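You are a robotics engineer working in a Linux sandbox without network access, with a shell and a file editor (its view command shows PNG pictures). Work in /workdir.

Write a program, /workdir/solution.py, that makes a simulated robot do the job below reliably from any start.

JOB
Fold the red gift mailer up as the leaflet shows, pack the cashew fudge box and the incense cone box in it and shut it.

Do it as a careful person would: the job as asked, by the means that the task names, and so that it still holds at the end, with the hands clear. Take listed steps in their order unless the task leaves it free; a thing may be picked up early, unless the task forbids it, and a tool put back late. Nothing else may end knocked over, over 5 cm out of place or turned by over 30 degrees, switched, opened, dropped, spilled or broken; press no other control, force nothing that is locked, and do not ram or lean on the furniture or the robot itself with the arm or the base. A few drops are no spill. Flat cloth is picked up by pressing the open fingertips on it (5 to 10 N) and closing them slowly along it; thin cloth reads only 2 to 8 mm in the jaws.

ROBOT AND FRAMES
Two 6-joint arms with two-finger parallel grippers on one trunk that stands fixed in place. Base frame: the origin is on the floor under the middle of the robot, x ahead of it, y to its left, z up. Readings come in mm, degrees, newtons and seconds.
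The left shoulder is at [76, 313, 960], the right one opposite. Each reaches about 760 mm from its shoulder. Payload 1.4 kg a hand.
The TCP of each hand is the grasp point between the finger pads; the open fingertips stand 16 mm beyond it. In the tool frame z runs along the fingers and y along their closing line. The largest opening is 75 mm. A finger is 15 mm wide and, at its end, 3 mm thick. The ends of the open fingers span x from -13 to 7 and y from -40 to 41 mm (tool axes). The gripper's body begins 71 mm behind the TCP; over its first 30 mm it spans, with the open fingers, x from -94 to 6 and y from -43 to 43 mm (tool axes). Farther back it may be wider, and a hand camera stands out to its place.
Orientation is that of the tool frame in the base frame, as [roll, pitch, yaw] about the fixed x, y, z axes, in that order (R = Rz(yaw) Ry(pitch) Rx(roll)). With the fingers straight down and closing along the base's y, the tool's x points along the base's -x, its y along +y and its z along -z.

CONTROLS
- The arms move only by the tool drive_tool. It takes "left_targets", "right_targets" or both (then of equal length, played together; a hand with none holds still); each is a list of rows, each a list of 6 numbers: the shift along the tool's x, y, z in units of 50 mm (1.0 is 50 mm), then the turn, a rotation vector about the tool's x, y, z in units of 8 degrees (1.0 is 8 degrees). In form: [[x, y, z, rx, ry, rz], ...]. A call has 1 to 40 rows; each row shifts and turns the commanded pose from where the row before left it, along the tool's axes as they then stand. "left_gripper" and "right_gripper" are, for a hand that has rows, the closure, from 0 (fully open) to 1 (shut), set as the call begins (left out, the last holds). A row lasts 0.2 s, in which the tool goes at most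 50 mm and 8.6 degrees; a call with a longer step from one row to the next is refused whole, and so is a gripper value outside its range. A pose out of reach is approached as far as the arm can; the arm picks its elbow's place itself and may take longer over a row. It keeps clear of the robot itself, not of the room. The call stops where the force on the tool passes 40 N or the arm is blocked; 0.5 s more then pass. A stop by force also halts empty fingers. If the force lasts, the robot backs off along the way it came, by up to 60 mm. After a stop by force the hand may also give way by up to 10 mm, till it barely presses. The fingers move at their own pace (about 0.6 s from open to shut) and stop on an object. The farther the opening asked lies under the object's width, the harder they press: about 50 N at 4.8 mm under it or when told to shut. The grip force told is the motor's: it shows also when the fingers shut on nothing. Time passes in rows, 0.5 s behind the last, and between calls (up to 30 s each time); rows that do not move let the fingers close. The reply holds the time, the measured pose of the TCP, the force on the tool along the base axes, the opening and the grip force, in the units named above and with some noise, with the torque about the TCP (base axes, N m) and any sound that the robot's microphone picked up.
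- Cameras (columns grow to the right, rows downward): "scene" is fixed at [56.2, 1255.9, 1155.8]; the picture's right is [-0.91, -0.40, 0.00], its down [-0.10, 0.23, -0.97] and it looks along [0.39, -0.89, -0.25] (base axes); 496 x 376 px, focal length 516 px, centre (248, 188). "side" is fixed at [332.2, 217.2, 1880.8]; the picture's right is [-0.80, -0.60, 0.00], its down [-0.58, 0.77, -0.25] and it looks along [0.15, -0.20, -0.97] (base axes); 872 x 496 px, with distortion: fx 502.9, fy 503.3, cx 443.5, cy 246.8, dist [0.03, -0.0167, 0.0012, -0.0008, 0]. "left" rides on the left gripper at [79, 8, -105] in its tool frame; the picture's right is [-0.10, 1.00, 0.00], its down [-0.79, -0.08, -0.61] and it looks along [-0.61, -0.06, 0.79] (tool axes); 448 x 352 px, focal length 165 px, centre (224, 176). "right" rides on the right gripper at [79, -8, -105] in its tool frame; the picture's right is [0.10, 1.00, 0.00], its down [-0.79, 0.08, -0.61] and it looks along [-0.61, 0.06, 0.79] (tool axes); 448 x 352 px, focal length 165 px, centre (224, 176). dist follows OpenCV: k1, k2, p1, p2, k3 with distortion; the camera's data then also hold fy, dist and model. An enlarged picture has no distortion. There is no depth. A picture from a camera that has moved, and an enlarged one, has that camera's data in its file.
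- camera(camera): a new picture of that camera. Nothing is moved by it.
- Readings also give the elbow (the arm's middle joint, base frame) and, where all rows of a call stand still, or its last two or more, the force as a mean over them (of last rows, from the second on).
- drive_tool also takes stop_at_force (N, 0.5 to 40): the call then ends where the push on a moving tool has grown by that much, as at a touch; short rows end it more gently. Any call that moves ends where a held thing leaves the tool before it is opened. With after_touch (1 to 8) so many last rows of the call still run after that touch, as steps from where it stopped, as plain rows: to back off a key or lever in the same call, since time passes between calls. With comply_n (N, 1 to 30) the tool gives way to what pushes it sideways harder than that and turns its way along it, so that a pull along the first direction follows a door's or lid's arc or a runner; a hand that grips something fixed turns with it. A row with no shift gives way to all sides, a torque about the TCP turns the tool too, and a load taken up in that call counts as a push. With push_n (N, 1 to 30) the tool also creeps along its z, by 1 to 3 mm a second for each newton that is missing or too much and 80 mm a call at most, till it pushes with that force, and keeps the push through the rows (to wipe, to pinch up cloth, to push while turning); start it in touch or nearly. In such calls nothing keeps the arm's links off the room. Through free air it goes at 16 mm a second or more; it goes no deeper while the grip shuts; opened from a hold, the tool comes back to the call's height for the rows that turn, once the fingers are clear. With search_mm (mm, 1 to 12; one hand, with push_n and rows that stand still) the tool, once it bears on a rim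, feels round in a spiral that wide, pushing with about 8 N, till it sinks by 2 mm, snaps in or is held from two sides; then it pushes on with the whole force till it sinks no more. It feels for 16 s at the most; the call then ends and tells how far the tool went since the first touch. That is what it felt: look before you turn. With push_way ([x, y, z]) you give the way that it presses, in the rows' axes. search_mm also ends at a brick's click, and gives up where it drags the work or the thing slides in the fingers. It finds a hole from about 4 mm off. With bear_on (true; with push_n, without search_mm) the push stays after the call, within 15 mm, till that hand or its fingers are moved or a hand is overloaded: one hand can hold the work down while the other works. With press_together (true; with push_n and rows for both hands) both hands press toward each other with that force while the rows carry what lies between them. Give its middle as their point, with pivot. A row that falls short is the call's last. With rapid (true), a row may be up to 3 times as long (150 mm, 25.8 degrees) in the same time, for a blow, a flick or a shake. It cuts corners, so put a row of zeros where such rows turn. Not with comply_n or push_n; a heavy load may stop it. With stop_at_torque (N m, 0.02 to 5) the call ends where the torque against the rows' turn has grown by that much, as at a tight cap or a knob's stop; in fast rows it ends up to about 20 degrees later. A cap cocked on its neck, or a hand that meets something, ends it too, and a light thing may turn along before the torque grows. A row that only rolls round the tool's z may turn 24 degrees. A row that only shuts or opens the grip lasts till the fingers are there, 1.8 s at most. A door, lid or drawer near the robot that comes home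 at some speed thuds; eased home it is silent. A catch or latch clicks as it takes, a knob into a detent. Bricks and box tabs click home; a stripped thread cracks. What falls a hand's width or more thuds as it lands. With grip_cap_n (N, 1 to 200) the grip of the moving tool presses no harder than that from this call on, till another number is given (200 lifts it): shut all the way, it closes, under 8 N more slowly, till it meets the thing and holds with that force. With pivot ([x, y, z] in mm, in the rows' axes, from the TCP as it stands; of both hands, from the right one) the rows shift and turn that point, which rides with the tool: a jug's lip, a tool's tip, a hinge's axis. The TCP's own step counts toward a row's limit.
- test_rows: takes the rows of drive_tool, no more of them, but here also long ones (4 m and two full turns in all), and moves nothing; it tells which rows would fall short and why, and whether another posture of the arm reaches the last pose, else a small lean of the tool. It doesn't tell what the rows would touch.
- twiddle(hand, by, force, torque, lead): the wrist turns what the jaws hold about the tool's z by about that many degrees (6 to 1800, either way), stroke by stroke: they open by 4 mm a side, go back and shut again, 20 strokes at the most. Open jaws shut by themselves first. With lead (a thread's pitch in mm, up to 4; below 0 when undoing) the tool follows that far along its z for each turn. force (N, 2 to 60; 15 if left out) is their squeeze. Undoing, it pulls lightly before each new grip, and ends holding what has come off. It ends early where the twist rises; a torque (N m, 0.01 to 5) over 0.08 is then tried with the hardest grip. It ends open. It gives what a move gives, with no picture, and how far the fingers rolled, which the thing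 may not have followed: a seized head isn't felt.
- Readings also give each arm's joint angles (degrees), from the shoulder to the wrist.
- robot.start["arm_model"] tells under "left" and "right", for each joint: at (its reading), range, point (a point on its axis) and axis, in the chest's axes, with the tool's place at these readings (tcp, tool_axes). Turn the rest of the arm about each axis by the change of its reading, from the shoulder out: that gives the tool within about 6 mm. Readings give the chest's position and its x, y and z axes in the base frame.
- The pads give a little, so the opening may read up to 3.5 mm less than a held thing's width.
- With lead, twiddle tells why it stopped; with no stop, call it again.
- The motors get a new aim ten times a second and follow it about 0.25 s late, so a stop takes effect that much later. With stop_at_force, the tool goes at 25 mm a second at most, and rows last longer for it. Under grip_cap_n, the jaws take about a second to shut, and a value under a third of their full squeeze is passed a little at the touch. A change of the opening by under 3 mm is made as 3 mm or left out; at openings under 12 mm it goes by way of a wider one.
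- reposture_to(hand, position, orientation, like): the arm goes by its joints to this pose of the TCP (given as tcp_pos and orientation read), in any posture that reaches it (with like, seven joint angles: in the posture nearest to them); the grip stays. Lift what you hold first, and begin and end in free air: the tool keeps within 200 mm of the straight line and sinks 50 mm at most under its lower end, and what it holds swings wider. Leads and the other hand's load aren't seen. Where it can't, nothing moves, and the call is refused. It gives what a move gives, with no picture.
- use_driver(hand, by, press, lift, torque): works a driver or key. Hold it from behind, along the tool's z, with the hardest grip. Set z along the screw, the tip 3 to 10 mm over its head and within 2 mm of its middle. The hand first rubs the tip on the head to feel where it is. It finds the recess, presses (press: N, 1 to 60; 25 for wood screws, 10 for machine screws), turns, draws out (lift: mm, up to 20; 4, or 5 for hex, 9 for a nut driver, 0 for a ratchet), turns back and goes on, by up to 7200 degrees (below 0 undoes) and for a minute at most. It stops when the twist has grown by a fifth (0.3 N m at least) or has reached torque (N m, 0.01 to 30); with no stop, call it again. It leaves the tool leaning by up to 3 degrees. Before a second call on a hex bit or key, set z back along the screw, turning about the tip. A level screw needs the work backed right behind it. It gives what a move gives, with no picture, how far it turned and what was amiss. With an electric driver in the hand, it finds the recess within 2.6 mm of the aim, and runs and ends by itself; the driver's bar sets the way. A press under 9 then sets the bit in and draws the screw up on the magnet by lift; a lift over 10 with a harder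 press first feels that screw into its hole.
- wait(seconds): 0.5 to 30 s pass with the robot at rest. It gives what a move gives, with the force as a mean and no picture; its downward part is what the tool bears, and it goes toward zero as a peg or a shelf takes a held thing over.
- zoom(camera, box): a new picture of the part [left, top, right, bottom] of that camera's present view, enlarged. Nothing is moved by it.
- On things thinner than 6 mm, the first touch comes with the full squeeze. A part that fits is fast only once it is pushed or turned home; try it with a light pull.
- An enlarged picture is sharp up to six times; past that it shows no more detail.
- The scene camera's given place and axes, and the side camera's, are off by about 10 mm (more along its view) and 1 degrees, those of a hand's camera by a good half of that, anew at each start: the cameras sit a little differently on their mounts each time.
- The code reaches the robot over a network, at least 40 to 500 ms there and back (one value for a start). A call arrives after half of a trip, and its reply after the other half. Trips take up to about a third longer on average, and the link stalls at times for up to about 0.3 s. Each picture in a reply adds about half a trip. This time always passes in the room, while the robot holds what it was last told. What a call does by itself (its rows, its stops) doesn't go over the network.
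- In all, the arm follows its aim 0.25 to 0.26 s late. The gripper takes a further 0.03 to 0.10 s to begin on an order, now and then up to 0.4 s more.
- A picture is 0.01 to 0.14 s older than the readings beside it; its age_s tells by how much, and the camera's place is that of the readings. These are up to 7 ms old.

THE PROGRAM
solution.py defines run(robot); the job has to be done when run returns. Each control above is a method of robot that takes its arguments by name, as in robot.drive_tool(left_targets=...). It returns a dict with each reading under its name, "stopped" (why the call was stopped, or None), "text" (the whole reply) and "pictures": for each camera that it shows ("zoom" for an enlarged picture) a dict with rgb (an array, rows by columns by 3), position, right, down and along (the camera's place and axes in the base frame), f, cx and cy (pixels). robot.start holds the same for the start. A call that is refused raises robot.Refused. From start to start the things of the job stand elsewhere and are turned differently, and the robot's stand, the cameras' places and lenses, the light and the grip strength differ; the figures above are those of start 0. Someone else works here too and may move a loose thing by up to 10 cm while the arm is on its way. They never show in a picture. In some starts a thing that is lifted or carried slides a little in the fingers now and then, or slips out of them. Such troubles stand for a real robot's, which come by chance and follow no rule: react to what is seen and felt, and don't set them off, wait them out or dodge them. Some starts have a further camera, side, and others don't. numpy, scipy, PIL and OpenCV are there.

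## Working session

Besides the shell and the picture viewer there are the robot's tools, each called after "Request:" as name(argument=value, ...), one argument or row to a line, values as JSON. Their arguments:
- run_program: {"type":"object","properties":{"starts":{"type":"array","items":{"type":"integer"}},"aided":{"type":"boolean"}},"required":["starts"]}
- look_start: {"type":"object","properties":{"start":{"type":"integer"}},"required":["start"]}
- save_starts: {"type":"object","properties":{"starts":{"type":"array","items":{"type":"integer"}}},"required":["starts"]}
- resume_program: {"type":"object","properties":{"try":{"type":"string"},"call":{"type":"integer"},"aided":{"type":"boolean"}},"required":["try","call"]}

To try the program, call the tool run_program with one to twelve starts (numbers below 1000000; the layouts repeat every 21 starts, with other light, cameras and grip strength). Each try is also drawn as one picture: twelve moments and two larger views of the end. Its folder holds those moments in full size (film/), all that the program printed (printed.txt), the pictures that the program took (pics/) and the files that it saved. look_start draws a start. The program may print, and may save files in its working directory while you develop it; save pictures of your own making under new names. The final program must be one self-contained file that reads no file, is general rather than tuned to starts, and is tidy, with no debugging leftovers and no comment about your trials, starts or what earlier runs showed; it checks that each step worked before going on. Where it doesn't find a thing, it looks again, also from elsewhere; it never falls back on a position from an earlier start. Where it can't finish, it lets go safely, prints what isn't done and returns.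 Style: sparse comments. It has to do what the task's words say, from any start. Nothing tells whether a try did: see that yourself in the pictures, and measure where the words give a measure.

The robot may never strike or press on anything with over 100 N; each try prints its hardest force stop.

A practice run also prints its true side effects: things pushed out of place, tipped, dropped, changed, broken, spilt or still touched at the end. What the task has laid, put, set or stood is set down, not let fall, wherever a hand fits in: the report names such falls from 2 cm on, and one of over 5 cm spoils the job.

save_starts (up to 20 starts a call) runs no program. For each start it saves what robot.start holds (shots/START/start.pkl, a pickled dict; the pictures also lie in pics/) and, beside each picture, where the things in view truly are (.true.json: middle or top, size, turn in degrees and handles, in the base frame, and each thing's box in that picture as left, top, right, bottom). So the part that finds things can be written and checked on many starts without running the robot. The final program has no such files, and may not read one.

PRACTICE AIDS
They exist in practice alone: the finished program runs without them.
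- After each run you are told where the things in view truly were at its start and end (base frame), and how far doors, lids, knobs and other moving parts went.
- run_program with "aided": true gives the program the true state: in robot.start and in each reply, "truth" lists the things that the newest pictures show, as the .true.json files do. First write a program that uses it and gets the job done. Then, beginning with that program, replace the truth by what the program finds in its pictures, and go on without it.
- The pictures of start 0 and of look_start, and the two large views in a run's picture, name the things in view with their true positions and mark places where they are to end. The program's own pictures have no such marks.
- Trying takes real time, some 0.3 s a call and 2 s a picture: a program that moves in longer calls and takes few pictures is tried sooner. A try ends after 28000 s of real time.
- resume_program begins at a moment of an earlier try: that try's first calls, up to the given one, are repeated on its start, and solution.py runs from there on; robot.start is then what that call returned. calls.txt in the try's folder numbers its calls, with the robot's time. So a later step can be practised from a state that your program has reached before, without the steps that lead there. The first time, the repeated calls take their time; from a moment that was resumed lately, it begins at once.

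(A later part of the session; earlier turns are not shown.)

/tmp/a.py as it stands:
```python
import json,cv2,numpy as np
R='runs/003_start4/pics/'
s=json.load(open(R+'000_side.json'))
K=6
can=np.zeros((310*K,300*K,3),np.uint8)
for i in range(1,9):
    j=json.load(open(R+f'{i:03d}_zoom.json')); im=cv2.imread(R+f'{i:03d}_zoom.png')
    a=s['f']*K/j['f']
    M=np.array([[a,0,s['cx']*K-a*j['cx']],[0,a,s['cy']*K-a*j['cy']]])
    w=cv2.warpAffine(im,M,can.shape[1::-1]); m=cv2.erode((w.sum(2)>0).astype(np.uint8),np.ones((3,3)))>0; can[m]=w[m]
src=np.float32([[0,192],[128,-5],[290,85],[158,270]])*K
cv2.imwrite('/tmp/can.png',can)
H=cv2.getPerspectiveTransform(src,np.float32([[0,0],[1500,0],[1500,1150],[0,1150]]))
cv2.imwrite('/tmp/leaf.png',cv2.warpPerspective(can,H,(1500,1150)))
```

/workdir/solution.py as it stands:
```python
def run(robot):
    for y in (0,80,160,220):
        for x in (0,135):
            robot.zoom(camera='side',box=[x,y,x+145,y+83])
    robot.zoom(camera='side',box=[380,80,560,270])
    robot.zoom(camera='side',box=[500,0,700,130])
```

```bash
cd /workdir; which gcc g++ cc; pip list 2>/dev/null | head -40; mkdir -p dev; cat > dev/base0.py <<'E'
import numpy as np, cv2, pickle, time
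from scipy.spatial.transform import Rotation as Rot
np.set_printoptions(precision=1, suppress=True, linewidth=200)
A=lambda *a: np.array(a if len(a)>1 else a[0],float)
def eul(o): return Rot.from_euler('xyz',o,degrees=True).as_matrix()
def rv(R): return np.degrees(Rot.from_matrix(R).as_rotvec())
def rot(v): return Rot.from_rotvec(np.radians(v)).as_matrix()
DOWN=np.diag([-1.,1,-1])
def down(yaw=0,lean=0,roll=0):
    # lean>0: fingers point away from the camera side
    return rot([0,0,yaw])@rot([0,-lean,0])@DOWN@rot([0,0,roll])
class Bot:
    def __init__(s,robot,cmd=None):
        s.r=robot; s.last=robot.start; s.log=[]; s.n=0
        s.cmd=cmd or {h:s.pose(h) for h in('left','right')}
    def pose(s,h): return A(s.last[h+'_tcp_pos']),eul(s.last[h+'_orientation'])
    def call(s,name,**k):
        r=getattr(s.r,name)(**k); s.n+=1
        if 'left_tcp_pos' in r: s.last=r
        s.log.append((name,k,{a:b for a,b in r.items() if a!='pictures'},{h:(c[0].copy(),c[1].copy()) for h,c in s.cmd.items()}))
        return r
    def rows(s,h,way,step,turn):
        p,R=s.cmd[h]; out=[]
        for q,Q in way:
            Q=R if Q is None else Q; q=A(q)
            w=rv(R.T@Q); n=int(max(1,np.ceil(np.linalg.norm(q-p)/step),np.ceil(np.linalg.norm(w)/turn)))
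            d=(q-p)/n
            for i in range(n):
                out.append([*(R.T@d/50),*(w/n/8)]); R=R@rot(w/n)
            p=q;R=Q
        return out,(p,R)
    def go(s,left=None,right=None,step=40,turn=8,hold=0,**k):
        rows={};
        for h,w in(('left',left),('right',right)):
            if w is not None:
                rows[h],s.cmd[h]=s.rows(h,w,step,turn)
        n=max(len(v) for v in rows.values())+hold
        for h in rows: rows[h]+=[[0.]*6]*(n-len(rows[h]))
        for i in range(0,n,40):
            r=s.call('drive_tool',**{h+'_targets':[[float(x) for x in row] for row in v[i:i+40]] for h,v in rows.items()},**k)
            if r['stopped']: print('STOP',r['stopped']); break
        return r
    def show(s,h,tag=''):
        p,R=s.pose(h)
        print(s.n,tag,h[0],'t',s.last['clock'],'p',p,'err',p-s.cmd[h][0],rv(R@s.cmd[h][1].T),'F',s.last[h+'_wrist_force'],'w',s.last[h+'_gripper_width'])
    def zoom_at(s,cam,P,half):
        c=s.cams[cam] if hasattr(s,'cams') else s.r.start['pictures'][cam]; d=A(P)-c['position']; z=d@c['along']
        x=c['cx']+c['f']*(d@c['right'])/z; y=c['cy']+c['f']*(d@c['down'])/z; H,W=c['rgb'].shape[:2] if 'rgb' in c else c['shape']
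        b=min(half*c['f']/z,H/2); a=b*W/H
        x=np.clip(x,a,W-a); y=np.clip(y,b,H-b)
        return s.call('zoom',camera=cam,box=[int(x-a),int(y-b),int(x+a),int(y+b)])
    def save(s): pickle.dump(s.log,open('log.pkl','wb'))
E
cat dev/base0.py - > solution.py <<'E'
def run(robot):
    b=Bot(robot)
    t=time.time()
    r=b.go(left=[],hold=2); print(r['text']); print(r.keys(), r['pictures'].keys()); b.show('left')
    for i in range(2): b.go(left=[],hold=2); b.show('left')
    P=[400,420,900]
    b.go(left=[(P,down())]); b.show('left')
    b.go(left=[],hold=3); b.show('left')
    for d in ([2,0,0],[4,0,0],[6,0,0],[8,0,0],[20,0,0],[10,0,0],[0,0,0],[0,0,10],[0,0,0],[0,10,0],[0,0,0]):
        b.go(left=[(A(P)+d,down())]); b.show('left',str(d))
    print(time.time()-t)
    print(robot.test_rows(left_targets=[[-4,0,0,0,0,0],[-4,0,0,0,0,0],[0,0,0,0,0,20]]))
    for g in (0,1):
      for yaw in (-68,-23,22,67,112)[::1-2*g]:
        b.go(left=[(P,down(yaw))],left_gripper=g); b.show('left',str(yaw))
        r=b.zoom_at('scene',A(P)+[0,0,70],110)
    print(r.keys())
    r=b.call('camera',camera='left'); print(r.keys(),r['text'],r['truth'])
    print(time.time()-t)
    b.save()
E
```

```text
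which: no gcc in (/usr/local/sbin:/usr/local/bin:/usr/sbin:/usr/bin:/sbin:/bin)
which: no g++ in (/usr/local/sbin:/usr/local/bin:/usr/sbin:/usr/bin:/sbin:/bin)
which: no cc in (/usr/local/sbin:/usr/local/bin:/usr/sbin:/usr/bin:/sbin:/bin)
```

Request:
run_program(
  starts=[0],
  aided=true,
)

```text
start 0: the program ran to its end; ended at 41 s after 38 calls; force stops 0; side effects: none; picture: runs/005_start0/film.png
truly, at the start (base frame, mm): red gift mailer middle [498.0, 226.0, 741.0], turned -86.0 degrees; cashew fudge box middle [460.0, -269.0, 753.0], turned -88.0 degrees; red gift mailer inside top [502.0, 226.0, 743.0], turned -86.0 degrees; incense cone box middle [553.0, -263.0, 752.0], turned -83.0 degrees; red gift mailer left inner wall middle [485.0, 430.0, 741.0], turned to 0.0 degrees (shut 90.0, open 0.0); red gift mailer left front ear middle [398.0, 348.0, 741.0], turned to -0.0 degrees (shut 90.0, open 0.0); red gift mailer left wall top middle [487.0, 396.0, 741.0], turned to 0.0 degrees (shut 90.0, open 0.0); red gift mailer left outer wall middle [489.0, 361.0, 741.0], turned to 0.0 degrees (shut 90.0, open 0.0); gold gift tray middle [505.0, -266.0, 746.0], turned -86.0 degrees; red gift mailer left back ear middle [581.0, 359.0, 741.0], turned to 0.0 degrees (shut 90.0, open 0.0); red gift mailer front wall middle [405.0, 220.0, 741.0], turned to 0.0 degrees (shut 90.0, open 0.0)
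truly, at the end (base frame, mm): red gift mailer middle [498.0, 226.0, 741.0], turned -86.0 degrees; cashew fudge box middle [460.0, -269.0, 753.0], turned -88.0 degrees; red gift mailer inside top [502.0, 226.0, 743.0], turned -86.0 degrees; incense cone box middle [553.0, -263.0, 752.0], turned -83.0 degrees; red gift mailer left front ear middle [398.0, 348.0, 741.0], turned to -0.0 degrees (shut 90.0, open 0.0); red gift mailer left inner wall middle [485.0, 430.0, 741.0], turned to 0.0 degrees (shut 90.0, open 0.0); red gift mailer left wall top middle [487.0, 396.0, 741.0], turned to 0.0 degrees (shut 90.0, open 0.0); red gift mailer left outer wall middle [489.0, 361.0, 741.0], turned to 0.0 degrees (shut 90.0, open 0.0); red gift mailer left back ear middle [581.0, 359.0, 741.0], turned to 0.0 degrees (shut 90.0, open 0.0); red gift mailer front wall middle [405.0, 220.0, 741.0], turned to 0.0 degrees (shut 90.0, open 0.0); red gift mailer back wall middle [591.0, 232.0, 741.0], turned to -0.0 degrees (shut 90.0, open 0.0); red gift mailer left lid wing middle [676.0, 353.0, 741.0], turned to 0.0 degrees (shut 90.0, open 0.0); gold gift tray middle [505.0, -266.0, 746.0], turned -86.0 degrees; red gift mailer right front ear middle [414.0, 93.0, 741.0], turned to -0.0 degrees (shut 90.0, open 0.0); red gift mailer lid middle [682.0, 237.0, 741.0], turned to 0.0 degrees (shut 90.0, open 0.0); red gift mailer right outer wall middle [506.0, 91.0, 741.0], turned to 0.0 degrees (shut 90.0, open 0.0)
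truly, parts that move: red gift mailer left inner wall turns from 90 (shut) to 0 (open) degrees: 0 at the start, 0 to 0 on the way, 0 at the end; red gift mailer left front ear turns from 90 (shut) to 0 (open) degrees: -0 at the start, -0 to -0 on the way, -0 at the end; red gift mailer left wall top turns from 90 (shut) to 0 (open) degrees: 0 at the start, 0 to 0 on the way, 0 at the end; red gift mailer left outer wall turns from 90 (shut) to 0 (open) degrees: 0 at the start, 0 to 0 on the way, 0 at the end; red gift mailer left back ear turns from 90 (shut) to 0 (open) degrees: 0 at the start, 0 to 0 on the way, 0 at the end; red gift mailer front wall turns from 90 (shut) to 0 (open) degrees: 0 at the start, 0 to 0 on the way, 0 at the end; red gift mailer back wall turns from 90 (shut) to 0 (open) degrees: -0 at the start, -0 to -0 on the way, -0 at the end; red gift mailer left lid wing turns from 90 (shut) to 0 (open) degrees: 0 at the start, 0 to 0 on the way, 0 at the end
, 17.0], 'yaw': -83.0, 'tilt': 0, 'foot_top_z': [744.0, 761.0]}, {'name': 'red gift mailer left front ear', 'centre': [398.0, 348.0, 741.0], 'handles': [[401.0, 370.0, 741.0]], 'moves': 'turns', 'axis': [1.0, 0.06, 0.0], 'pivot': [398.0, 320.0, 741.0], 'now': -0.0, 'shut_open': [90.0, 0.0]}, {'name': 'red gift mailer left inner wall', 'centre': [485.0, 430.0, 741.0], 'handles': [[484.0, 453.0, 741.0]], 'moves': 'turns', 'axis': [1.0, 0.06, 0.0], 'pivot': [487.0, 399.0, 741.0], 'now': 0.0, 'shut_open': [90.0, 0.0]}, {'name': 'red gift mailer left wall top', 'centre': [487.0, 396.0, 741.0], 'moves': 'turns', 'axis': [1.0, 0.06, 0.0], 'pivot': [487.0, 392.0, 741.0], 'now': 0.0, 'shut_open': [90.0, 0.0]}, {'name': 'red gift mailer left outer wall', 'centre': [489.0, 361.0, 741.0], 'moves': 'turns',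 'axis': [1.0, 0.06, 0.0], 'pivot': [491.0, 329.0, 741.0], 'now': 0.0, 'shut_open': [90.0, 0.0]}, {'name': 'red gift mailer left back ear', 'centre': [581.0, 359.0, 741.0], 'handles': [[576.0, 380.0, 741.0]], 'moves': 'turns', 'axis': [1.0, 0.06, 0.0], 'pivot': [585.0, 331.0, 741.0], 'now': 0.0, 'shut_open': [90.0, 0.0]}, {'name': 'red gift mailer front wall', 'centre': [405.0, 220.0, 741.0], 'moves': 'turns', 'axis': [-0.06, 1.0, 0.0], 'pivot': [436.0, 222.0, 741.0], 'now': 0.0, 'shut_open': [90.0, 0.0]}, {'name': 'red gift mailer back wall', 'centre': [591.0, 232.0, 741.0], 'moves': 'turns', 'axis': [0.06, -1.0, 0.0], 'pivot': [559.0, 230.0, 741.0], 'now': -0.0, 'shut_open': [90.0, 0.0]}, {'name': 'red gift mailer left lid wing', 'centre': [676.0, 353.0, 741.0], 'handles': [[687.0, 376.0, 741.0]], 'moves': 'turns', 'axis': [1.0, 0.06, 0.0], 'pivot': [674.0, 329.0, 741.0], 'now': 0.0, 'shut_open': [90.0, 0.0]}, {'name': 'gold gift tray', 'centre': [505.0, -266.0, 746.0], 'size': [170.0, 200.0, 13.0], 'yaw': -86.0, 'tilt': 0, 'foot_top_z': [740.0, 753.0]}, {'name': 'red gift mailer right front ear', 'centre': [414.0, 93.0, 741.0], 'handles': [[419.0, 71.0, 741.0]], 'moves': 'turns', 'axis': [-1.0, -0.06, 0.0], 'pivot': [410.0, 121.0, 741.0], 'now': -0.0, 'shut_open': [90.0, 0.0]}, {'name': 'red gift mailer lid', 'centre': [682.0, 237.0, 741.0], 'moves': 'turns', 'axis': [0.06, -1.0, 0.0], 'pivot': [622.0, 234.0, 741.0], 'now': 0.0, 'shut_open': [90.0, 0.0]}, {'name': 'red gift mailer right outer wall', 'centre': [506.0, 91.0, 741.0], 'moves': 'turns', 'axis': [-1.0, -0.06, 0.0], 'pivot': [504.0, 123.0, 741.0], 'now': 0.0, 'shut_open': [90.0, 0.0]}]
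33.46129608154297
```

```bash
cd /workdir; cut -c1-420 runs/005_start0/printed.txt; ls runs/005_start0 runs/005_start0/pics | tr '\n' ' '; cat > dev/mont.py <<'E'
import sys,cv2,numpy as np,glob,os
# mont.py out cols width files...
out,cols,w=sys.argv[1],int(sys.argv[2]),int(sys.argv[3]); ims=[]
for f in sys.argv[4:]:
    im=cv2.imread(f); im=cv2.resize(im,(w,int(im.shape[0]*w/im.shape[1])),interpolation=cv2.INTER_AREA if w<im.shape[1] else cv2.INTER_CUBIC)
    cv2.putText(im,os.path.basename(f)[:-4],(4,16),0,0.5,(0,255,255),1,cv2.LINE_AA); ims.append(im)
rows=[]
for i in range(0,len(ims),cols):
    r=ims[i:i+cols]; h=max(x.shape[0] for x in r)
    r=[np.pad(x,((0,h-x.shape[0]),(0,0),(0,0))) for x in r]+[np.zeros((h,w,3),np.uint8)]*(cols-len(r)); rows.append(np.hstack(r))
cv2.imwrite(out,np.vstack(rows))
E
python3 dev/mont.py /tmp/m.png 4 420 runs/005_start0/pics/*zoom.png runs/005_start0/pics/0[1-9]*left.png
python3 - <<'E'
import json,pickle,numpy as np
for s in [0,21,1,22,2,23,3,24,14,1001,15,1002,999999]:
    d=pickle.load(open(f'shots/{s}/start.pkl','rb'))
    T={t['name']:t for t in json.load(open(f'shots/{s}/pics/000_side.true.json'))['things']}
    print(s,{k:(v['rgb'].shape[:2],np.round(v['position']).tolist(),round(v['f'])) for k,v in d['pictures'].items() if k!='right'},T['red gift mailer']['centre'],T['red gift mailer']['yaw'],T['red gift mailer']['size'])
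E
```

```text
clock: 1.1
left_tcp_pos: [313.3, 541.9, 952.5]
left_orientation: [179.0, 0.4, -179.2]
left_wrist_force: [0.4, 1.1, -0.5]
left_mean force: [-0.04, 0.08, -0.03]
left_ft_torque: [-0.02, 0.0, 0.01]
left_gripper_width: 74.9
left_gripper_force: 0.1
left_joint angles: [-39.0, 24.1, 0.0, 81.5, 73.5, 90.5, -38.1]
left_elbow: [159.0, 379.9, 1201.0]
right_tcp_pos: [337.8, -507.5, 953.4]
right_orientation: [-179.2, 0.5, 179.3]
right_wrist_force: [-0.1, -0.2, -0.7]
right_mean force: [0.32, 0.15, 0.05]
right_ft_torque: [0.01, 0.01, -0.01]
right_gripper_width: 74.9
right_gripper_force: 0.0
right_joint angles: [-32.7, 24.1, 0.0, 81.2, 73.8, 90.4, -32.0]
right_elbow: [168.1, -368.9, 1200.9]
left joints allow a turn about the tool's z of: [80.0, -160.0]
chest position: [-0.2, -0.0, 959.9]
chest axes: [[1.0, 0.0, 0.0], [0.0, 1.0, 0.0], [0.0, 0.0, 1.0]]
dict_keys(['stopped', 'text', 'clock', 'left_tcp_pos', 'left_orientation', 'left_wrist_force', 'left_mean force', 'left_ft_torque', 'left_gripper_width', 'left_gripper_force', 'left_joint angles', 'left_elbow', 'right_tcp_pos', 'right_orientation', 'right_wrist_force', 'right_mean force', 'right_ft_torque', 'right_gripper_width', 'right_gripper_force', 'right_joint angles', 'right_elbow', "left joints allow a turn ab
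1  l t 1.1 p [313.3 541.9 952.5] err [-0.1  0.2  0.1] [0. 0. 0.] F [0.4, 1.1, -0.5] w 74.9
2  l t 2.3 p [313.3 541.9 952.5] err [-0.1  0.2  0.1] [0. 0. 0.] F [-0.3, -0.1, 0.6] w 74.9
3  l t 3.4 p [313.3 541.9 952.5] err [-0.1  0.2  0.1] [0. 0. 0.] F [-0.1, -0.6, 0.6] w 74.9
4  l t 5.0 p [394.1 420.  904.4] err [-5.9  0.   4.4] [-0.1  0.7 -1.9] F [-3.9, -1.8, -1.2] w 74.9
5  l t 6.3 p [394.8 418.7 904.3] err [-5.2 -1.3  4.3] [-0.1  0.6 -0.8] F [-3.8, -0.9, 0.1] w 74.9
6 [2, 0, 0] l t 7.3 p [397.6 419.6 904.5] err [-4.4 -0.4  4.5] [ 0.   0.3 -0.7] F [-6.4, -2.6, -0.7] w 74.9
7 [4, 0, 0] l t 8.4 p [400.  419.5 905. ] err [-4.  -0.5  5. ] [ 0.1 -0.  -0.7] F [-6.6, -2.0, -1.0] w 74.9
8 [6, 0, 0] l t 9.4 p [402.8 419.8 904.5] err [-3.2 -0.2  4.5] [ 0.2 -0.1 -0.6] F [-5.8, -2.2, -1.4] w 74.9
9 [8, 0, 0] l t 10.4 p [405.3 420.5 905.4] err [-2.7  0.5  5.4] [ 0.3 -0.4 -0.6] F [-6.3, -1.7, -1.1] w 74.9
10 [20, 0, 0] l t 11.3 p [420.3 423.7 904.7] err [0.3 3.7 4.7] [ 0.5 -1.3 -0.3] F [-6.6, -1.4, -1.5] w 74.9
11 [10, 0, 0] l t 12.5 p [410.4 421.4 898.1] err [ 0.4  1.4 -1.9] [-0.1  0.8 -0.1] F [4.4, 0.5, 1.5] w 74.9
12 [0, 0, 0] l t 13.5 p [397.6 418.5 891.9] err [-2.4 -1.5 -8.1] [-0.6  2.2  0. ] F [6.1, 2.3, 0.9] w 74.9
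13 [0, 0, 10] l t 14.4 p [397.6 418.5 896.3] err [ -2.4  -1.5 -13.7] [-0.4  1.7  0. ] F [1.5, 1.1, -3.0] w 74.9
14 [0, 0, 0] l t 15.4 p [398.6 418.6 895.9] err [-1.4 -1.4 -4.1] [-0.3  1.5  0. ] F [5.1, 2.4, 0.2] w 74.9
15 [0, 10, 0] l t 16.3 p [397.3 424.7 895.7] err [-2.7 -5.3 -4.3] [-0.3  1.4  0.5] F [-0.5, 0.3, 0.0] w 74.9
16 [0, 0, 0] l t 17.3 p [398.1 422.8 895.8] err [-1.9  2.8 -4.2] [-0.3  1.4  0.1] F [4.7, 2.9, 0.6] w 74.9
12.191606998443604
{'stopped': None, 'text': 'left hand would fall short: row 1, 2, 3 (row 1: joint 4 at its end (1 is at the shoulder); short by 101.0 mm and 0.0 degrees; no clear posture reaches the last pose from here)', 'left hand would fall short': 'row 1, 2, 3 (row 1: joint 4 at its end (1 is at the shoulder); short by 101.0 mm and 0.0 degrees; no clear posture reaches the last pose from here)', 'truth': [{'name': 'red gift maile
17 -68 l t 20.2 p [397.4 422.4 894.3] err [-2.6  2.4 -5.7] [-0.2  1.8  2.3] F [6.4, 2.2, 0.5] w 74.9
19 -23 l t 22.5 p [401.9 419.1 902.8] err [ 1.9 -0.9  2.8] [ 0.3 -0.9 -2.9] F [-5.2, -2.7, -1.1] w 74.9
21 22 l t 24.8 p [398.9 418.7 903.4] err [-1.1 -1.3  3.4] [ 0.5 -0.7 -2.9] F [-6.6, -2.6, -0.6] w 74.9
23 67 l t 27.2 p [397.4 417.7 892.5] err [-2.6 -2.3 -7.5] [-0.6  1.7 -2.7] F [6.2, 1.7, -0.2] w 74.9
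25 112 l t 29.6 p [398.2 416.8 894.7] err [-1.8 -3.2 -5.3] [-0.5  1.3 -2.3] F [4.3, 2.4, -0.5] w 74.9
27 112 l t 31.3 p [399.3 417.5 894.7] err [-0.7 -2.5 -5.3] [-0.5  1.3 -1. ] F [5.3, 1.7, 0.1] w 0.0
29 67 l t 33.7 p [399.6 421.8 903. ] err [-0.4  1.8  3. ] [ 0.6 -1.   2.8] F [-5.7, -2.2, 0.2] w 0.0
31 22 l t 36.0 p [399.4 420.1 903.9] err [-0.6  0.1  3.9] [ 0.4 -0.9  2.7] F [-6.9, -1.8, -1.3] w 0.0
33 -23 l t 38.3 p [400.2 422.  898.2] err [ 0.2  2.  -1.8] [-0.1  0.6  2.8] F [4.5, 2.2, 1.3] w 0.0
35 -68 l t 40.6 p [396.8 421.  894.4] err [-3.2  1.  -5.6] [-0.2  1.8  3. ] F [5.5, 0.9, 0.5] w 0.0
dict_keys(['stopped', 'text', '3.04 times; it has an f, cx and cy of its own', 'truth', 'pictures'])
dict_keys(['stopped', 'text', 'taken', 'truth', 'pictures']) taken [{'name': 'red gift mailer', 'centre': [498.0, 226.0, 741.0], 'size': [206.0, 123.0, 3.0], 'yaw': -86.0, 'tilt': 0, 'foot_top_z': [740.0, 743.0]}, {'name': 'cashew fudge box', 'centre': [460.0, -269.0, 753.0], 'size': [115.0, 52.0, 18.0], 'yaw': -88.0, 'tilt': 0, 'foot_top_z': [744.0, 762.0]}, {'name': 'red gift mailer inside', 'top': [502.0, 226.0, 7
33.46129608154297
runs/005_start0: calls.txt film film.png log.pkl pics printed.txt solution.py  runs/005_start0/pics: 000_left.json 000_left.png 000_right.json 000_right.png 000_scene.json 000_scene.png 000_side.json 000_side.png 022_zoom.json 022_zoom.png 024_zoom.json 024_zoom.png 027_zoom.json 027_zoom.png 029_zoom.json 029_zoom.png 032_zoom.json 032_zoom.png 034_zoom.json 034_zoom.png 036_zoom.json 036_zoom.png 039_zoom.json 039_zoom.png 041_zoom.json 041_zoom.png 043_zoom.json 043_zoom.png 044_left.json 044_left.png 0 {'scene': ((376, 496), [56.0, 1256.0, 1156.0], 516), 'left': ((352, 448), [235.0, 547.0, 1058.0], 165), 'side': ((496, 872), [332.0, 217.0, 1881.0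], 503)} [498.0, 226.0, 741.0] -86.0 [206.0, 123.0, 3.0]
21 {'scene': ((376, 496), [421.0, -916.0, 1204.0], 516), 'left': ((352, 448), [232.0, 542.0, 1059.0], 165), 'side': ((496, 872), [408.0, -11.0, 1912.0], 422)} [498.0, 226.0, 741.0] -86.0 [206.0, 123.0, 3.0]
1 {'scene': ((376, 496), [410.0, -912.0, 1146.0], 516), 'left': ((352, 448), [211.0, 566.0, 1058.0], 165), 'side': ((496, 872), [455.0, 76.0, 1928.0], 506)} [571.0, 233.0, 741.0] 50.0 [206.0, 123.0, 3.0]
22 {'scene': ((376, 496), [94.0, -2054.0, 1635.0], 516), 'left': ((352, 448), [160.0, 497.0, 1091.0], 165), 'side': ((496, 872), [253.0, 40.0, 1873.0], 551)} [571.0, 233.0, 741.0] 50.0 [206.0, 123.0, 3.0]
2 {'scene': ((376, 496), [1198.0, 659.0, 1324.0], 516), 'left': ((352, 448), [187.0, 585.0, 1058.0], 165), 'side': ((496, 872), [118.0, 114.0, 1869.0], 548)} [480.0, 270.0, 741.0] 43.0 [206.0, 123.0, 3.0]
23 {'scene': ((376, 496), [-178.0, 788.0, 1195.0], 418), 'left': ((352, 448), [249.0, 231.0, 1056.0], 165), 'side': ((496, 872), [295.0, -291.0, 1842.0], 538)} [480.0, 270.0, 741.0] 43.0 [206.0, 123.0, 3.0]
3 {'scene': ((376, 496), [125.0, 1595.0, 1456.0], 516), 'left': ((352, 448), [258.0, 513.0, 1058.0], 165), 'side': ((496, 872), [262.0, -15.0, 1802.0], 487)} [487.0, 167.0, 741.0] -61.0 [206.0, 123.0, 3.0]
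24 {'scene': ((376, 496), [309.0, 845.0, 1216.0], 417), 'left': ((352, 448), [224.0, 151.0, 1091.0], 165), 'side': ((496, 872), [704.0, -134.0, 1835.0], 668)} [487.0, 167.0, 741.0] -61.0 [206.0, 123.0, 3.0]
14 {'scene': ((376, 496), [248.0, -694.0, 1110.0], 516), 'left': ((352, 448), [140.0, 513.0, 1104.0], 165), 'side': ((496, 872), [97.0, 261.0, 1768.0], 617)} [395.0, 202.0, 741.0] 0.0 [206.0, 123.0, 3.0]
1001 {'scene': ((376, 496), [82.0, -853.0, 1057.0], 516), 'left': ((352, 448), [248.0, 231.0, 1096.0], 165), 'side': ((496, 872), [194.0, -220.0, 1810.0], 496)} [395.0, 202.0, 741.0] 0.0 [206.0, 123.0, 3.0]
15 {'scene': ((376, 496), [374.0, -940.0, 1234.0], 477), 'left': ((352, 448), [220.0, 411.0, 1056.0], 165), 'side': ((496, 872), [340.0, -200.0, 1849.0], 406)} [409.0, 59.0, 741.0] -99.0 [206.0, 123.0, 3.0]
1002 {'scene': ((376, 496), [964.0, 676.0, 1255.0], 441), 'left': ((352, 448), [220.0, 411.0, 1056.0], 165), 'side': ((496, 872), [215.0, -160.0, 1831.0], 415)} [409.0, 59.0, 741.0] -99.0 [206.0, 123.0, 3.0]
999999 {'scene': ((376, 496), [1175.0, -730.0, 1202.0], 374), 'left': ((352, 448), [232.0, 542.0, 1058.0], 165), 'side': ((496, 872), [-146.0, -834.0, 1717.0], 668)} [498.0, 226.0, 741.0] -86.0 [206.0, 123.0, 3.0]
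```

View /tmp/m.png

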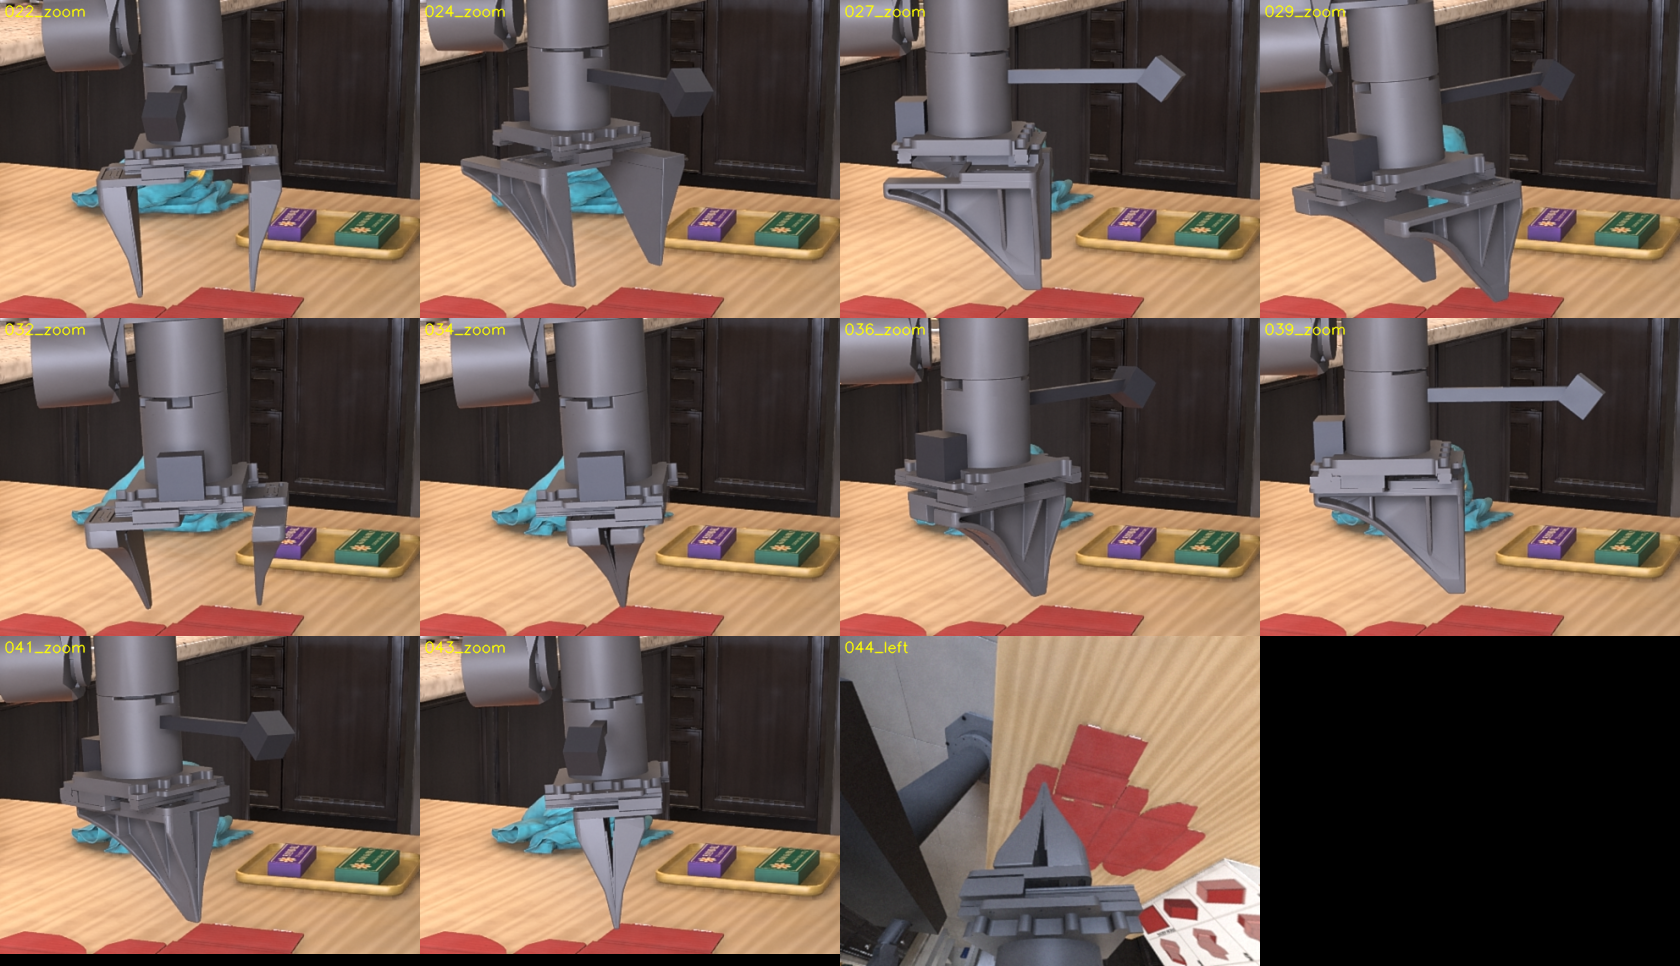

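```bash
cd /workdir; cat > dev/kin0.py <<'E'
def rod(ax,a):
    K=np.array([[0,-ax[2],ax[1]],[ax[2],0,-ax[0]],[-ax[1],ax[0],0]])
    return np.eye(3)+np.sin(a)*K+(1-np.cos(a))*K@K
USED=[0,1,3,4,5,6]
class Kin:
    def __init__(s,m,chest=(0,0,960)):
        s.at=A(m['at'])[USED]; s.lim=A(m['range'])[USED]; s.pt=A(m['point'])[USED]+chest
        s.ax=A(m['axis'])[USED]; s.ax/=np.linalg.norm(s.ax,axis=1)[:,None]
        s.p0=A(m['tcp'])+chest; s.R0=Rot.from_matrix(A(m['tool_axes']).T).as_matrix()
    def fk(s,q,jac=False):
        R=np.eye(3);t=np.zeros(3);P=[];X=[]
        for i in range(6):
            P.append(R@s.pt[i]+t);X.append(R@s.ax[i])
            Q=rod(s.ax[i],np.radians(q[i]-s.at[i])); t=t+R@(s.pt[i]-Q@s.pt[i]); R=R@Q
        p=R@s.p0+t; R=R@s.R0
        if not jac: return p,R
        P=A(P);X=A(X)
        return p,R,np.vstack([np.cross(X,p-P).T,X.T]),P
    def ik(s,p,R,q,it=40,clip=True):
        q=A(q).copy()
        for i in range(it):
            a,B,J,_=s.fk(q,True); e=np.r_[p-a,200*np.radians(rv(R@B.T))]; J=J*A(1,1,1,200,200,200)[:,None]
            if np.abs(e).max()<0.02: break
            d=np.degrees(np.linalg.solve(J.T@J+20*np.eye(6),J.T@e)); d*=min(1,25/np.abs(d).max())
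            q=np.clip(q+d,s.lim[:,0],s.lim[:,1]) if clip else q+d
        return q,np.linalg.norm(e)
E
cat dev/base0.py dev/kin0.py - > /tmp/a.py <<'E'
np.set_printoptions(precision=2)
st=pickle.load(open('shots/0/start.pkl','rb'))
for h in ('left','right'):
    K=Kin(st['arm_model'][h])
    p,R,J,P=K.fk([0,0,90,0,90,0],True); print(p,R,P,J[3:].T,sep='\n')
K=Kin(st['arm_model']['left'])
L=pickle.load(open('runs/005_start0/log.pkl','rb'))
for n,k,r,c in L:
    if n!='drive_tool': continue
    q=A(r['left_joint angles'])[USED]; p,R,J,_=K.fk(q,True)
    qc,e=K.ik(*c['left'],q)
    qm,e=K.ik(A(r['left_tcp_pos']),eul(r['left_orientation']),q)
    tau=J.T@np.r_[A(r['left_wrist_force'])/1000,r['left_ft_torque']]
    print(q, p-r['left_tcp_pos'], '|',qm-qc,'|',tau)
E
python3 /tmp/a.py
```

```text
[ 565.33  299.95 1239.83]
[[-0. -0.  1.]
 [ 0.  1.  0.]
 [-1.  0. -0.]]
[[  60.    300.    919.1 ]
 [  80.05  299.99  960.  ]
 [  79.97  299.99 1223.98]
 [ 325.03  299.93 1283.9 ]
 [ 399.    299.97 1323.35]
 [ 434.25  299.96 1283.91]]
[[ 0.  0. -1.]
 [-0.  1.  0.]
 [-0.  1.  0.]
 [-0.  1.  0.]
 [ 0. -0.  1.]
 [-1. -0.  0.]]
[ 565.25 -299.98 1240.07]
[[ 0. -0.  1.]
 [-0.  1.  0.]
 [-1. -0.  0.]]
[[  60.   -300.    919.1 ]
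 [  79.97 -300.01  960.  ]
 [  79.94 -299.96 1224.  ]
 [ 324.99 -299.98 1284.02]
 [ 398.96 -299.98 1323.49]
 [ 434.3  -300.01 1284.06]]
[[ 0.  0.  1.]
 [ 0.  1.  0.]
 [ 0.  1. -0.]
 [ 0.  1.  0.]
 [ 0.  0. -1.]
 [ 1.  0.  0.]]
[-39.   24.1  81.5  73.5  90.5 -38.1] [-0.07 -0.06 -0.26] | [-0.03  0.01 -0.04  0.03 -0.   -0.03] | [-0.19  0.17 -0.13 -0.24  0.07 -0.04]
[-39.   24.1  81.5  73.5  90.5 -38.1] [-0.07 -0.06 -0.26] | [-0.03  0.01 -0.04  0.03 -0.   -0.03] | [-0.05 -0.19 -0.05  0.1   0.03  0.  ]
[-39.   24.1  81.5  73.5  90.5 -38.1] [-0.07 -0.06 -0.26] | [-0.03  0.01 -0.04  0.03 -0.   -0.03] | [ 0.16 -0.21 -0.04  0.11 -0.01 -0.  ]
[-17.4  29.7  84.4  66.6  90.1 -19.2] [-0.34  0.03 -0.17] | [ 0.   -0.88  0.47  1.11  0.14 -1.9 ] | [ 0.2   0.68  1.5   1.01 -0.    0.02]
[-17.2  29.7  84.4  66.5  90.1 -18. ] [-0.25 -0.63 -0.15] | [ 0.08 -0.85  0.41  1.03  0.09 -0.72] | [-0.09  0.28  1.19  1.04  0.03 -0.02]
[-17.3  30.1  83.7  66.5  90.1 -18. ] [-0.31 -0.03 -0.2 ] | [-0.02 -0.92  0.44  0.77  0.09 -0.72] | [ 0.17  0.66  2.14  1.66 -0.09  0.06]
[-17.2  30.4  83.1  66.5  90.1 -17.9] [ 0.06  0.19 -0.31] | [ 0.01 -1.18  0.66  0.48  0.1  -0.69] | [-0.06  0.73  2.17  1.62  0.04  0.04]
[-17.1  30.8  82.5  66.5  90.1 -17.7] [-0.07 -0.1  -0.03] | [ 0.02 -1.08  0.62  0.3   0.16 -0.58] | [ 0.12  0.83  2.04  1.44 -0.07  0.04]
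[-17.1  31.   81.9  66.6  90.1 -17.7] [-0.34 -0.11  0.12] | [-0.05 -1.27  0.67  0.13  0.16 -0.65] | [-0.15  0.71  2.04  1.5   0.03  0.06]
[-16.9  33.8  77.6  67.2  90.1 -17.2] [ 0.04 -0.35 -0.15] | [-0.4  -1.28  0.76 -0.86  0.09 -0.7 ] | [-0.25  0.86  2.12  1.52  0.07  0.  ]
[-17.1  33.9  79.3  67.6  90.1 -17.2] [-0.08  0.26 -0.08] | [-0.1   1.06 -1.1   0.83  0.14 -0.2 ] | [ 0.39 -0.73 -1.46 -0.91 -0.13 -0.05]
[-17.2  32.6  83.   66.6  90.1 -17.2] [ 0.28 -0.02  0.2 ] | [ 0.13  1.99 -0.8   1.08  0.08  0.15] | [-0.04 -0.69 -2.01 -1.45  0.09 -0.11]
[-17.2  31.9  83.   66.8  90.1 -17.2] [ 0.25 -0.03  0.11] | [ 0.15  1.65  0.93 -0.84  0.12  0.16] | [-0.22  0.85  0.04 -0.62  0.01 -0.02]
[-17.2  31.9  83.1  66.5  90.1 -17.2] [-0.04  0.09 -0.1 ] | [ 0.2   1.28 -0.76  1.    0.16  0.2 ] | [-0.22 -0.34 -1.57 -1.24  0.14 -0.1 ]
[-18.1  32.   83.1  66.4  90.1 -17.6] [-0.36 -0.3  -0.57] | [0.6  0.66 0.23 0.53 0.14 1.1 ] | [-0.25  0.07  0.15  0.13  0.07  0.08]
[-17.8  31.9  83.1  66.4  90.1 -17.6] [-0.4  -0.13 -0.08] | [-0.42  1.38 -0.9   0.95  0.14 -0.31] | [-0.36 -0.48 -1.6  -1.19  0.22 -0.17]
[-13.   24.4  94.6  62.7  90.1 -78.7] [ 0.31  0.16 -0.13] | [-0.44  1.86 -1.21  1.11  0.16  1.87] | [-0.01 -0.54 -2.1  -1.54  0.15 -0.25]
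[-14.6  27.8  87.4  63.9  90.1 -40.5] [-0.22 -0.28 -0.12] | [ 0.48 -1.03  0.78 -0.74  0.08 -2.42] | [ 0.31  0.61  1.81  1.25 -0.24  0.2 ]
[-19.2  29.9  84.   65.3  90.2  -0.1] [ 0.1  -0.    0.09] | [ 0.52 -1.25  1.01 -0.56  0.2  -2.38] | [ 0.13  0.56  2.11  1.64  0.01 -0.02]
[-23.7  29.9  87.   64.9  90.2  40.5] [ 0.02 -0.24 -0.28] | [ 0.44  1.69 -0.57  0.71  0.14 -2.27] | [ 0.22 -0.29 -1.77 -1.45 -0.15  0.14]
[-26.   23.   96.4  61.9  90.1  83.7] [0.62 0.02 0.02] | [ 0.43  1.27 -0.53  0.65  0.15 -1.87] | [-0.24 -0.08 -1.32 -1.11  0.11  0.15]
[-26.   23.   96.4  61.9  90.2  85. ] [ 0.32 -0.07 -0.08] | [ 0.37  1.34 -0.63  0.68  0.12 -0.62] | [ 0.09 -0.35 -1.68 -1.28 -0.12  0.2 ]
[-24.6  26.7  88.9  63.2  90.1  45.2] [ 0.15 -0.36  0.07] | [-0.43 -1.46  1.34 -1.01  0.14  2.36] | [-0.02  0.21  1.67  1.41  0.06 -0.12]
[-20.   29.9  84.   65.2  90.1   4.7] [-0.19 -0.22 -0.48] | [-0.3  -1.29  0.92 -0.62  0.08  2.4 ] | [-0.28  0.79  2.25  1.61  0.16  0.  ]
[-15.6  29.9  85.5  65.2  90.1 -35.8] [-0.1  -0.03 -0.17] | [-0.5   1.09 -1.16  0.64  0.05  2.3 ] | [-0.23 -0.73 -1.69 -1.12  0.21 -0.13]
[-12.8  24.3  94.7  62.8  90.1 -77.8] [-0.11 -0.1   0.01] | [-0.27  1.78 -1.11  1.1   0.13  2.74] | [ 0.35 -0.46 -1.74 -1.25 -0.03 -0.23]
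```

```bash
cd /workdir; cat > dev/aid0.py <<'E'
def unit(v): v=A(v); return v/np.linalg.norm(v)
def frame(z,x):
    z=unit(z); x=unit(A(x)-z*(z@A(x))); return np.c_[x,np.cross(z,x),z]
SH={'front wall':'F','back wall':'B','lid':'lid','tuck flap':'tuck','left lid wing':'wL','right lid wing':'wR','left front ear':'eFL','right front ear':'eFR','left back ear':'eBL','right back ear':'eBR','left outer wall':'oL','right outer wall':'oR','left wall top':'tL','right wall top':'tR','left inner wall':'iL','right inner wall':'iR'}
def tr(r):
    o=''
    for t in r.get('truth',[]):
        if t['name']=='red gift mailer': o=f"M{[int(x) for x in t['centre']]} {t['yaw']:.0f} tilt {t['tilt']} "+o
        elif 'now' in t: o+=f"{SH[t['name'][16:]]}={t['now']:.0f} "
    return o
def mframe(r):
    t=[t for t in r['truth'] if t['name']=='red gift mailer'][0]
    return A(*t['centre'][:2],740),rot([0,0,t['yaw']])
E
cat dev/base0.py dev/kin0.py dev/aid0.py - > solution.py <<'E'
def run(robot):
    b=Bot(robot); c,Q=mframe(robot.start)
    M=lambda u,v,h: c+Q@A(u,v,h)
    def T(p,R,off=(0,0,16)): return (p-R@A(off),R)
    def sh(h,off=(0,0,16)):
        p,R=b.pose(h); pc,Rc=b.cmd[h]
        print(b.n,h[0],'cmd',Q.T@(pc+Rc@A(off)-c),'at',Q.T@(p+R@A(off)-c),'F',Q.T@A(b.last[h+'_wrist_force']),tr(b.last))
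    Rr=frame([0.2,0.3,-1],[-1,-1,0])
    a=np.radians(30)
    Rl=Q@frame([np.sin(a),0,-np.cos(a)],[0,-1,0]); off=(0,37.5,16)
    b.go(right=[T(M(50,0,60),Rr)],left=[T(M(-270,0,60),Rl,off)],right_gripper=1)
    for h in (20,10,5,0,-5,-10,-15,-20):
        b.go(right=[T(M(50,0,h),Rr)]); sh('right')
    for h in (20,10,5,0,-5,-10):
        b.go(left=[T(M(-270,0,h),Rl,off)]); sh('left',off)
    b.call('camera',camera='left')
    b.zoom_at('scene',M(-200,0,30),90)
    for u in (-255,-245,-235,-225,-215,-205):
        b.go(left=[T(M(u,0,-10),Rl,off)],step=4); sh('left',off)
    b.zoom_at('scene',M(-200,0,30),90)
    for u,h in ((-205,0),(-205,10),(-200,20),(-195,30),(-180,50)):
        b.go(left=[T(M(u,0,h),Rl,off)],step=4); sh('left',off)
    b.zoom_at('scene',M(-200,0,30),90)
    b.save()
E
```

```text
(no output)
```

Request:
run_program(
  starts=[1002],
  aided=true,
)

```text
start 1002: the program ran to its end; ended at 36 s after 30 calls; force stops 0; side effects: gift box is still touched; picture: runs/006_start1002/film.png
truly, at the start (base frame, mm): red gift mailer middle [409.0, 59.0, 741.0], turned -99.0 degrees; cashew fudge box middle [378.0, -343.0, 753.0], turned -124.0 degrees; red gift mailer inside top [413.0, 58.0, 743.0], turned -99.0 degrees; incense cone box middle [456.0, -393.0, 752.0], turned -119.0 degrees; red gift mailer left inner wall middle [439.0, 261.0, 741.0], turned to 0.0 degrees (shut 90.0, open 0.0); red gift mailer left front ear middle [337.0, 199.0, 741.0], turned to -0.0 degrees (shut 90.0, open 0.0); red gift mailer left wall top middle [434.0, 227.0, 741.0], turned to 0.0 degrees (shut 90.0, open 0.0); red gift mailer left outer wall middle [429.0, 192.0, 741.0], turned to 0.0 degrees (shut 90.0, open 0.0); gold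 gift tray middle [416.0, -367.0, 746.0], turned -122.0 degrees; red gift mailer left back ear middle [519.0, 171.0, 741.0], turned to 0.0 degrees (shut 90.0, open 0.0); red gift mailer front wall middle [317.0, 73.0, 741.0], turned to 0.0 degrees (shut 90.0, open 0.0)
truly, at the end (base frame, mm): red gift mailer middle [409.0, 59.0, 741.0], turned -99.0 degrees; cashew fudge box middle [378.0, -343.0, 753.0], turned -124.0 degrees; red gift mailer inside top [413.0, 58.0, 743.0], turned -99.0 degrees; incense cone box middle [456.0, -393.0, 752.0], turned -119.0 degrees; red gift mailer left wall top middle [435.0, 227.0, 742.0], turned to 0.9 degrees (shut 90.0, open 0.0); red gift mailer left outer wall middle [429.0, 192.0, 742.0], turned to 0.1 degrees (shut 90.0, open 0.0); red gift mailer left inner wall middle [440.0, 260.0, 743.0], turned to 1.0 degrees (shut 90.0, open 0.0); red gift mailer right outer wall middle [389.0, -75.0, 742.0], turned to 0.0 degrees (shut 90.0, open 0.0); red gift mailer back wall middle [501.0, 45.0, 742.0], turned to 0.0 degrees (shut 90.0, open 0.0); red gift mailer right back ear middle [480.0, -81.0, 742.0], turned to 0.0 degrees (shut 90.0, open 0.0); red gift mailer right wall top middle [383.0, -109.0, 742.0], turned to -0.0 degrees (shut 90.0, open 0.0); red gift mailer left back ear middle [519.0, 171.0, 742.0], turned to 0.0 degrees (shut 90.0, open 0.0); red gift mailer front wall middle [317.0, 73.0, 742.0], turned to 0.0 degrees (shut 90.0, open 0.0); red gift mailer left front ear middle [338.0, 198.0, 742.0], turned to 0.0 degrees (shut 90.0, open 0.0); red gift mailer right front ear middle [299.0, -53.0, 742.0], turned to 0.0 degrees (shut 90.0, open 0.0); red gift mailer right inner wall middle [378.0, -143.0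, 742.0], turned to -0.0 degrees (shut 90.0, open 0.0)
truly, parts that move: red gift mailer left inner wall turns from 90 (shut) to 0 (open) degrees: 0 at the start, 0 to 1 on the way, 1 at the end; red gift mailer left front ear turns from 90 (shut) to 0 (open) degrees: -0 at the start, -0 to -0 on the way, 0 at the end; red gift mailer left wall top turns from 90 (shut) to 0 (open) degrees: 0 at the start, 0 to 0.9 on the way, 0.9 at the end; red gift mailer left outer wall turns from 90 (shut) to 0 (open) degrees: 0 at the start, 0 to 0.4 on the way, 0.1 at the end; red gift mailer left back ear turns from 90 (shut) to 0 (open) degrees: 0 at the start, 0 to 0 on the way, 0 at the end; red gift mailer front wall turns from 90 (shut) to 0 (open) degrees: 0 at the start, 0 to 0 on the way, 0 at the end; red gift mailer right outer wall turns from 90 (shut) to 0 (open) degrees: 0 at the start, 0 to 0 on the way, 0 at the end; red gift mailer right wall top turns from 90 (shut) to 0 (open) degrees: 0 at the start, 0 to 0 on the way, -0 at the end
    5.] at [-275.8    3.8   17.2] F [0.1 0.9 2.2] M[409, 59, 741] -99 tilt 0 iL=0 oR=0 tL=0 B=0 eBR=0 tR=-0 F=0 eFR=0 oL=-0 iR=-0 eBL=-0 eFL=-0 
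13 l cmd [-270.    0.    0.] at [-275.7    3.7   12.1] F [-0.7 -0.3  1.7] M[409, 59, 741] -99 tilt 0 iL=0 oR=0 tL=0 B=0 eBR=0 tR=-0 F=0 eFR=0 oL=-0 iR=-0 eBL=-0 eFL=-0 
14 l cmd [-270.    0.   -5.] at [-276.1    4.5    7.4] F [-0.1  0.2  2.1] M[409, 59, 741] -99 tilt 0 iL=0 oR=0 tL=0 B=0 eBR=0 tR=-0 F=0 eFR=0 oL=-0 iR=-0 eBL=0 eFL=-0 
15 l cmd [-270.    0.  -10.] at [-276.3    5.     2.8] F [-1.7  1.3  3.6] M[409, 59, 741] -99 tilt 0 iL=0 oR=0 tL=0 B=0 eBR=0 tR=-0 F=0 oL=-0 eFR=0 iR=-0 eBL=0 eFL=-0 
18 l cmd [-255.   -0.  -10.] at [-275.2    5.5    2.7] F [-7.3  5.7  6.9] M[409, 59, 741] -99 tilt 0 iL=0 oR=0 tL=0 B=0 eBR=0 tR=-0 F=0 oL=-0 eFR=0 iR=-0 eBL=0 eFL=-0 
19 l cmd [-245.   -0.  -10.] at [-274.7    5.5    2.3] F [-8.6  4.9  6.6] M[409, 59, 741] -99 tilt 0 iL=0 oR=0 tL=0 B=0 eBR=0 tR=-0 F=0 oL=-0 eFR=0 iR=-0 eBL=0 eFL=-0 
20 l cmd [-235.    0.  -10.] at [-273.8    5.6    1.8] F [-10.8   4.    7.6] M[409, 59, 741] -99 tilt 0 iL=0 oR=0 tL=-0 B=0 eBR=0 tR=-0 oL=-0 F=0 eFR=0 iR=-0 eBL=0 eFL=-0 
21 l cmd [-225.   -0.  -10.] at [-273.3    5.3    1.8] F [-11.8   4.5   8.8] M[409, 59, 741] -99 tilt 0 iL=0 oR=0 tL=-0 B=0 eBR=0 tR=-0 oL=-0 F=0 eFR=0 iR=-0 eBL=0 eFL=-0 
22 l cmd [-215.    0.  -10.] at [-268.9    6.     1.4] F [-12.3   4.1   8.7] M[409, 59, 741] -99 tilt 0 iL=0 oR=0 tL=-0 B=0 eBR=0 tR=-0 oL=-0 F=0 eFR=0 iR=-0 eBL=0 eFL=-0 
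23 l cmd [-205.    0.  -10.] at [-261.6    7.1    1.3] F [-11.1   4.1   8.5] M[409, 59, 741] -99 tilt 0 iL=0 tL=-0 oR=0 B=0 oL=-0 eBR=0 tR=-0 F=0 eFR=0 eBL=0 iR=-0 eFL=-0 
25 l cmd [-205.    0.    0.] at [-230.2    9.     2.3] F [-3.7  2.8  4. ] M[409, 59, 741] -99 tilt 0 iL=0 tL=0 oL=0 oR=0 B=0 eBR=0 tR=0 eBL=0 F=0 eFR=0 eFL=0 iR=-0 
26 l cmd [-205.    0.   10.] at [-230.     8.7    2.8] F [-4.7  3.9  1.1] M[409, 59, 741] -99 tilt 0 iL=0 tL=0 oL=0 oR=0 B=0 eBR=0 tR=0 eBL=0 F=0 eFR=0 eFL=0 iR=-0 
27 l cmd [-200.   -0.   20.] at [-229.7    8.6    4.2] F [-6.5  7.2 -1.7] M[409, 59, 741] -99 tilt 0 iL=0 tL=0 oL=0 oR=0 B=0 eBR=0 tR=0 eBL=0 F=0 eFR=0 eFL=0 iR=-0 
28 l cmd [-195.   -0.   30.] at [-205.     3.8   17.2] F [-2.4  6.3 -2.8] M[409, 59, 741] -99 tilt 0 tL=1 iL=1 oL=0 oR=0 B=0 eBR=0 eBL=0 tR=0 F=0 eFL=0 eFR=0 iR=-0 
29 l cmd [-180.    0.   50.] at [-187.3    2.7   38. ] F [-2.8  6.1 -1.3] M[409, 59, 741] -99 tilt 0 tL=1 oL=0 iL=1 oR=0 B=0 eBR=0 tR=-0 eBL=0 F=0 eFL=0 eFR=0 iR=-0
```

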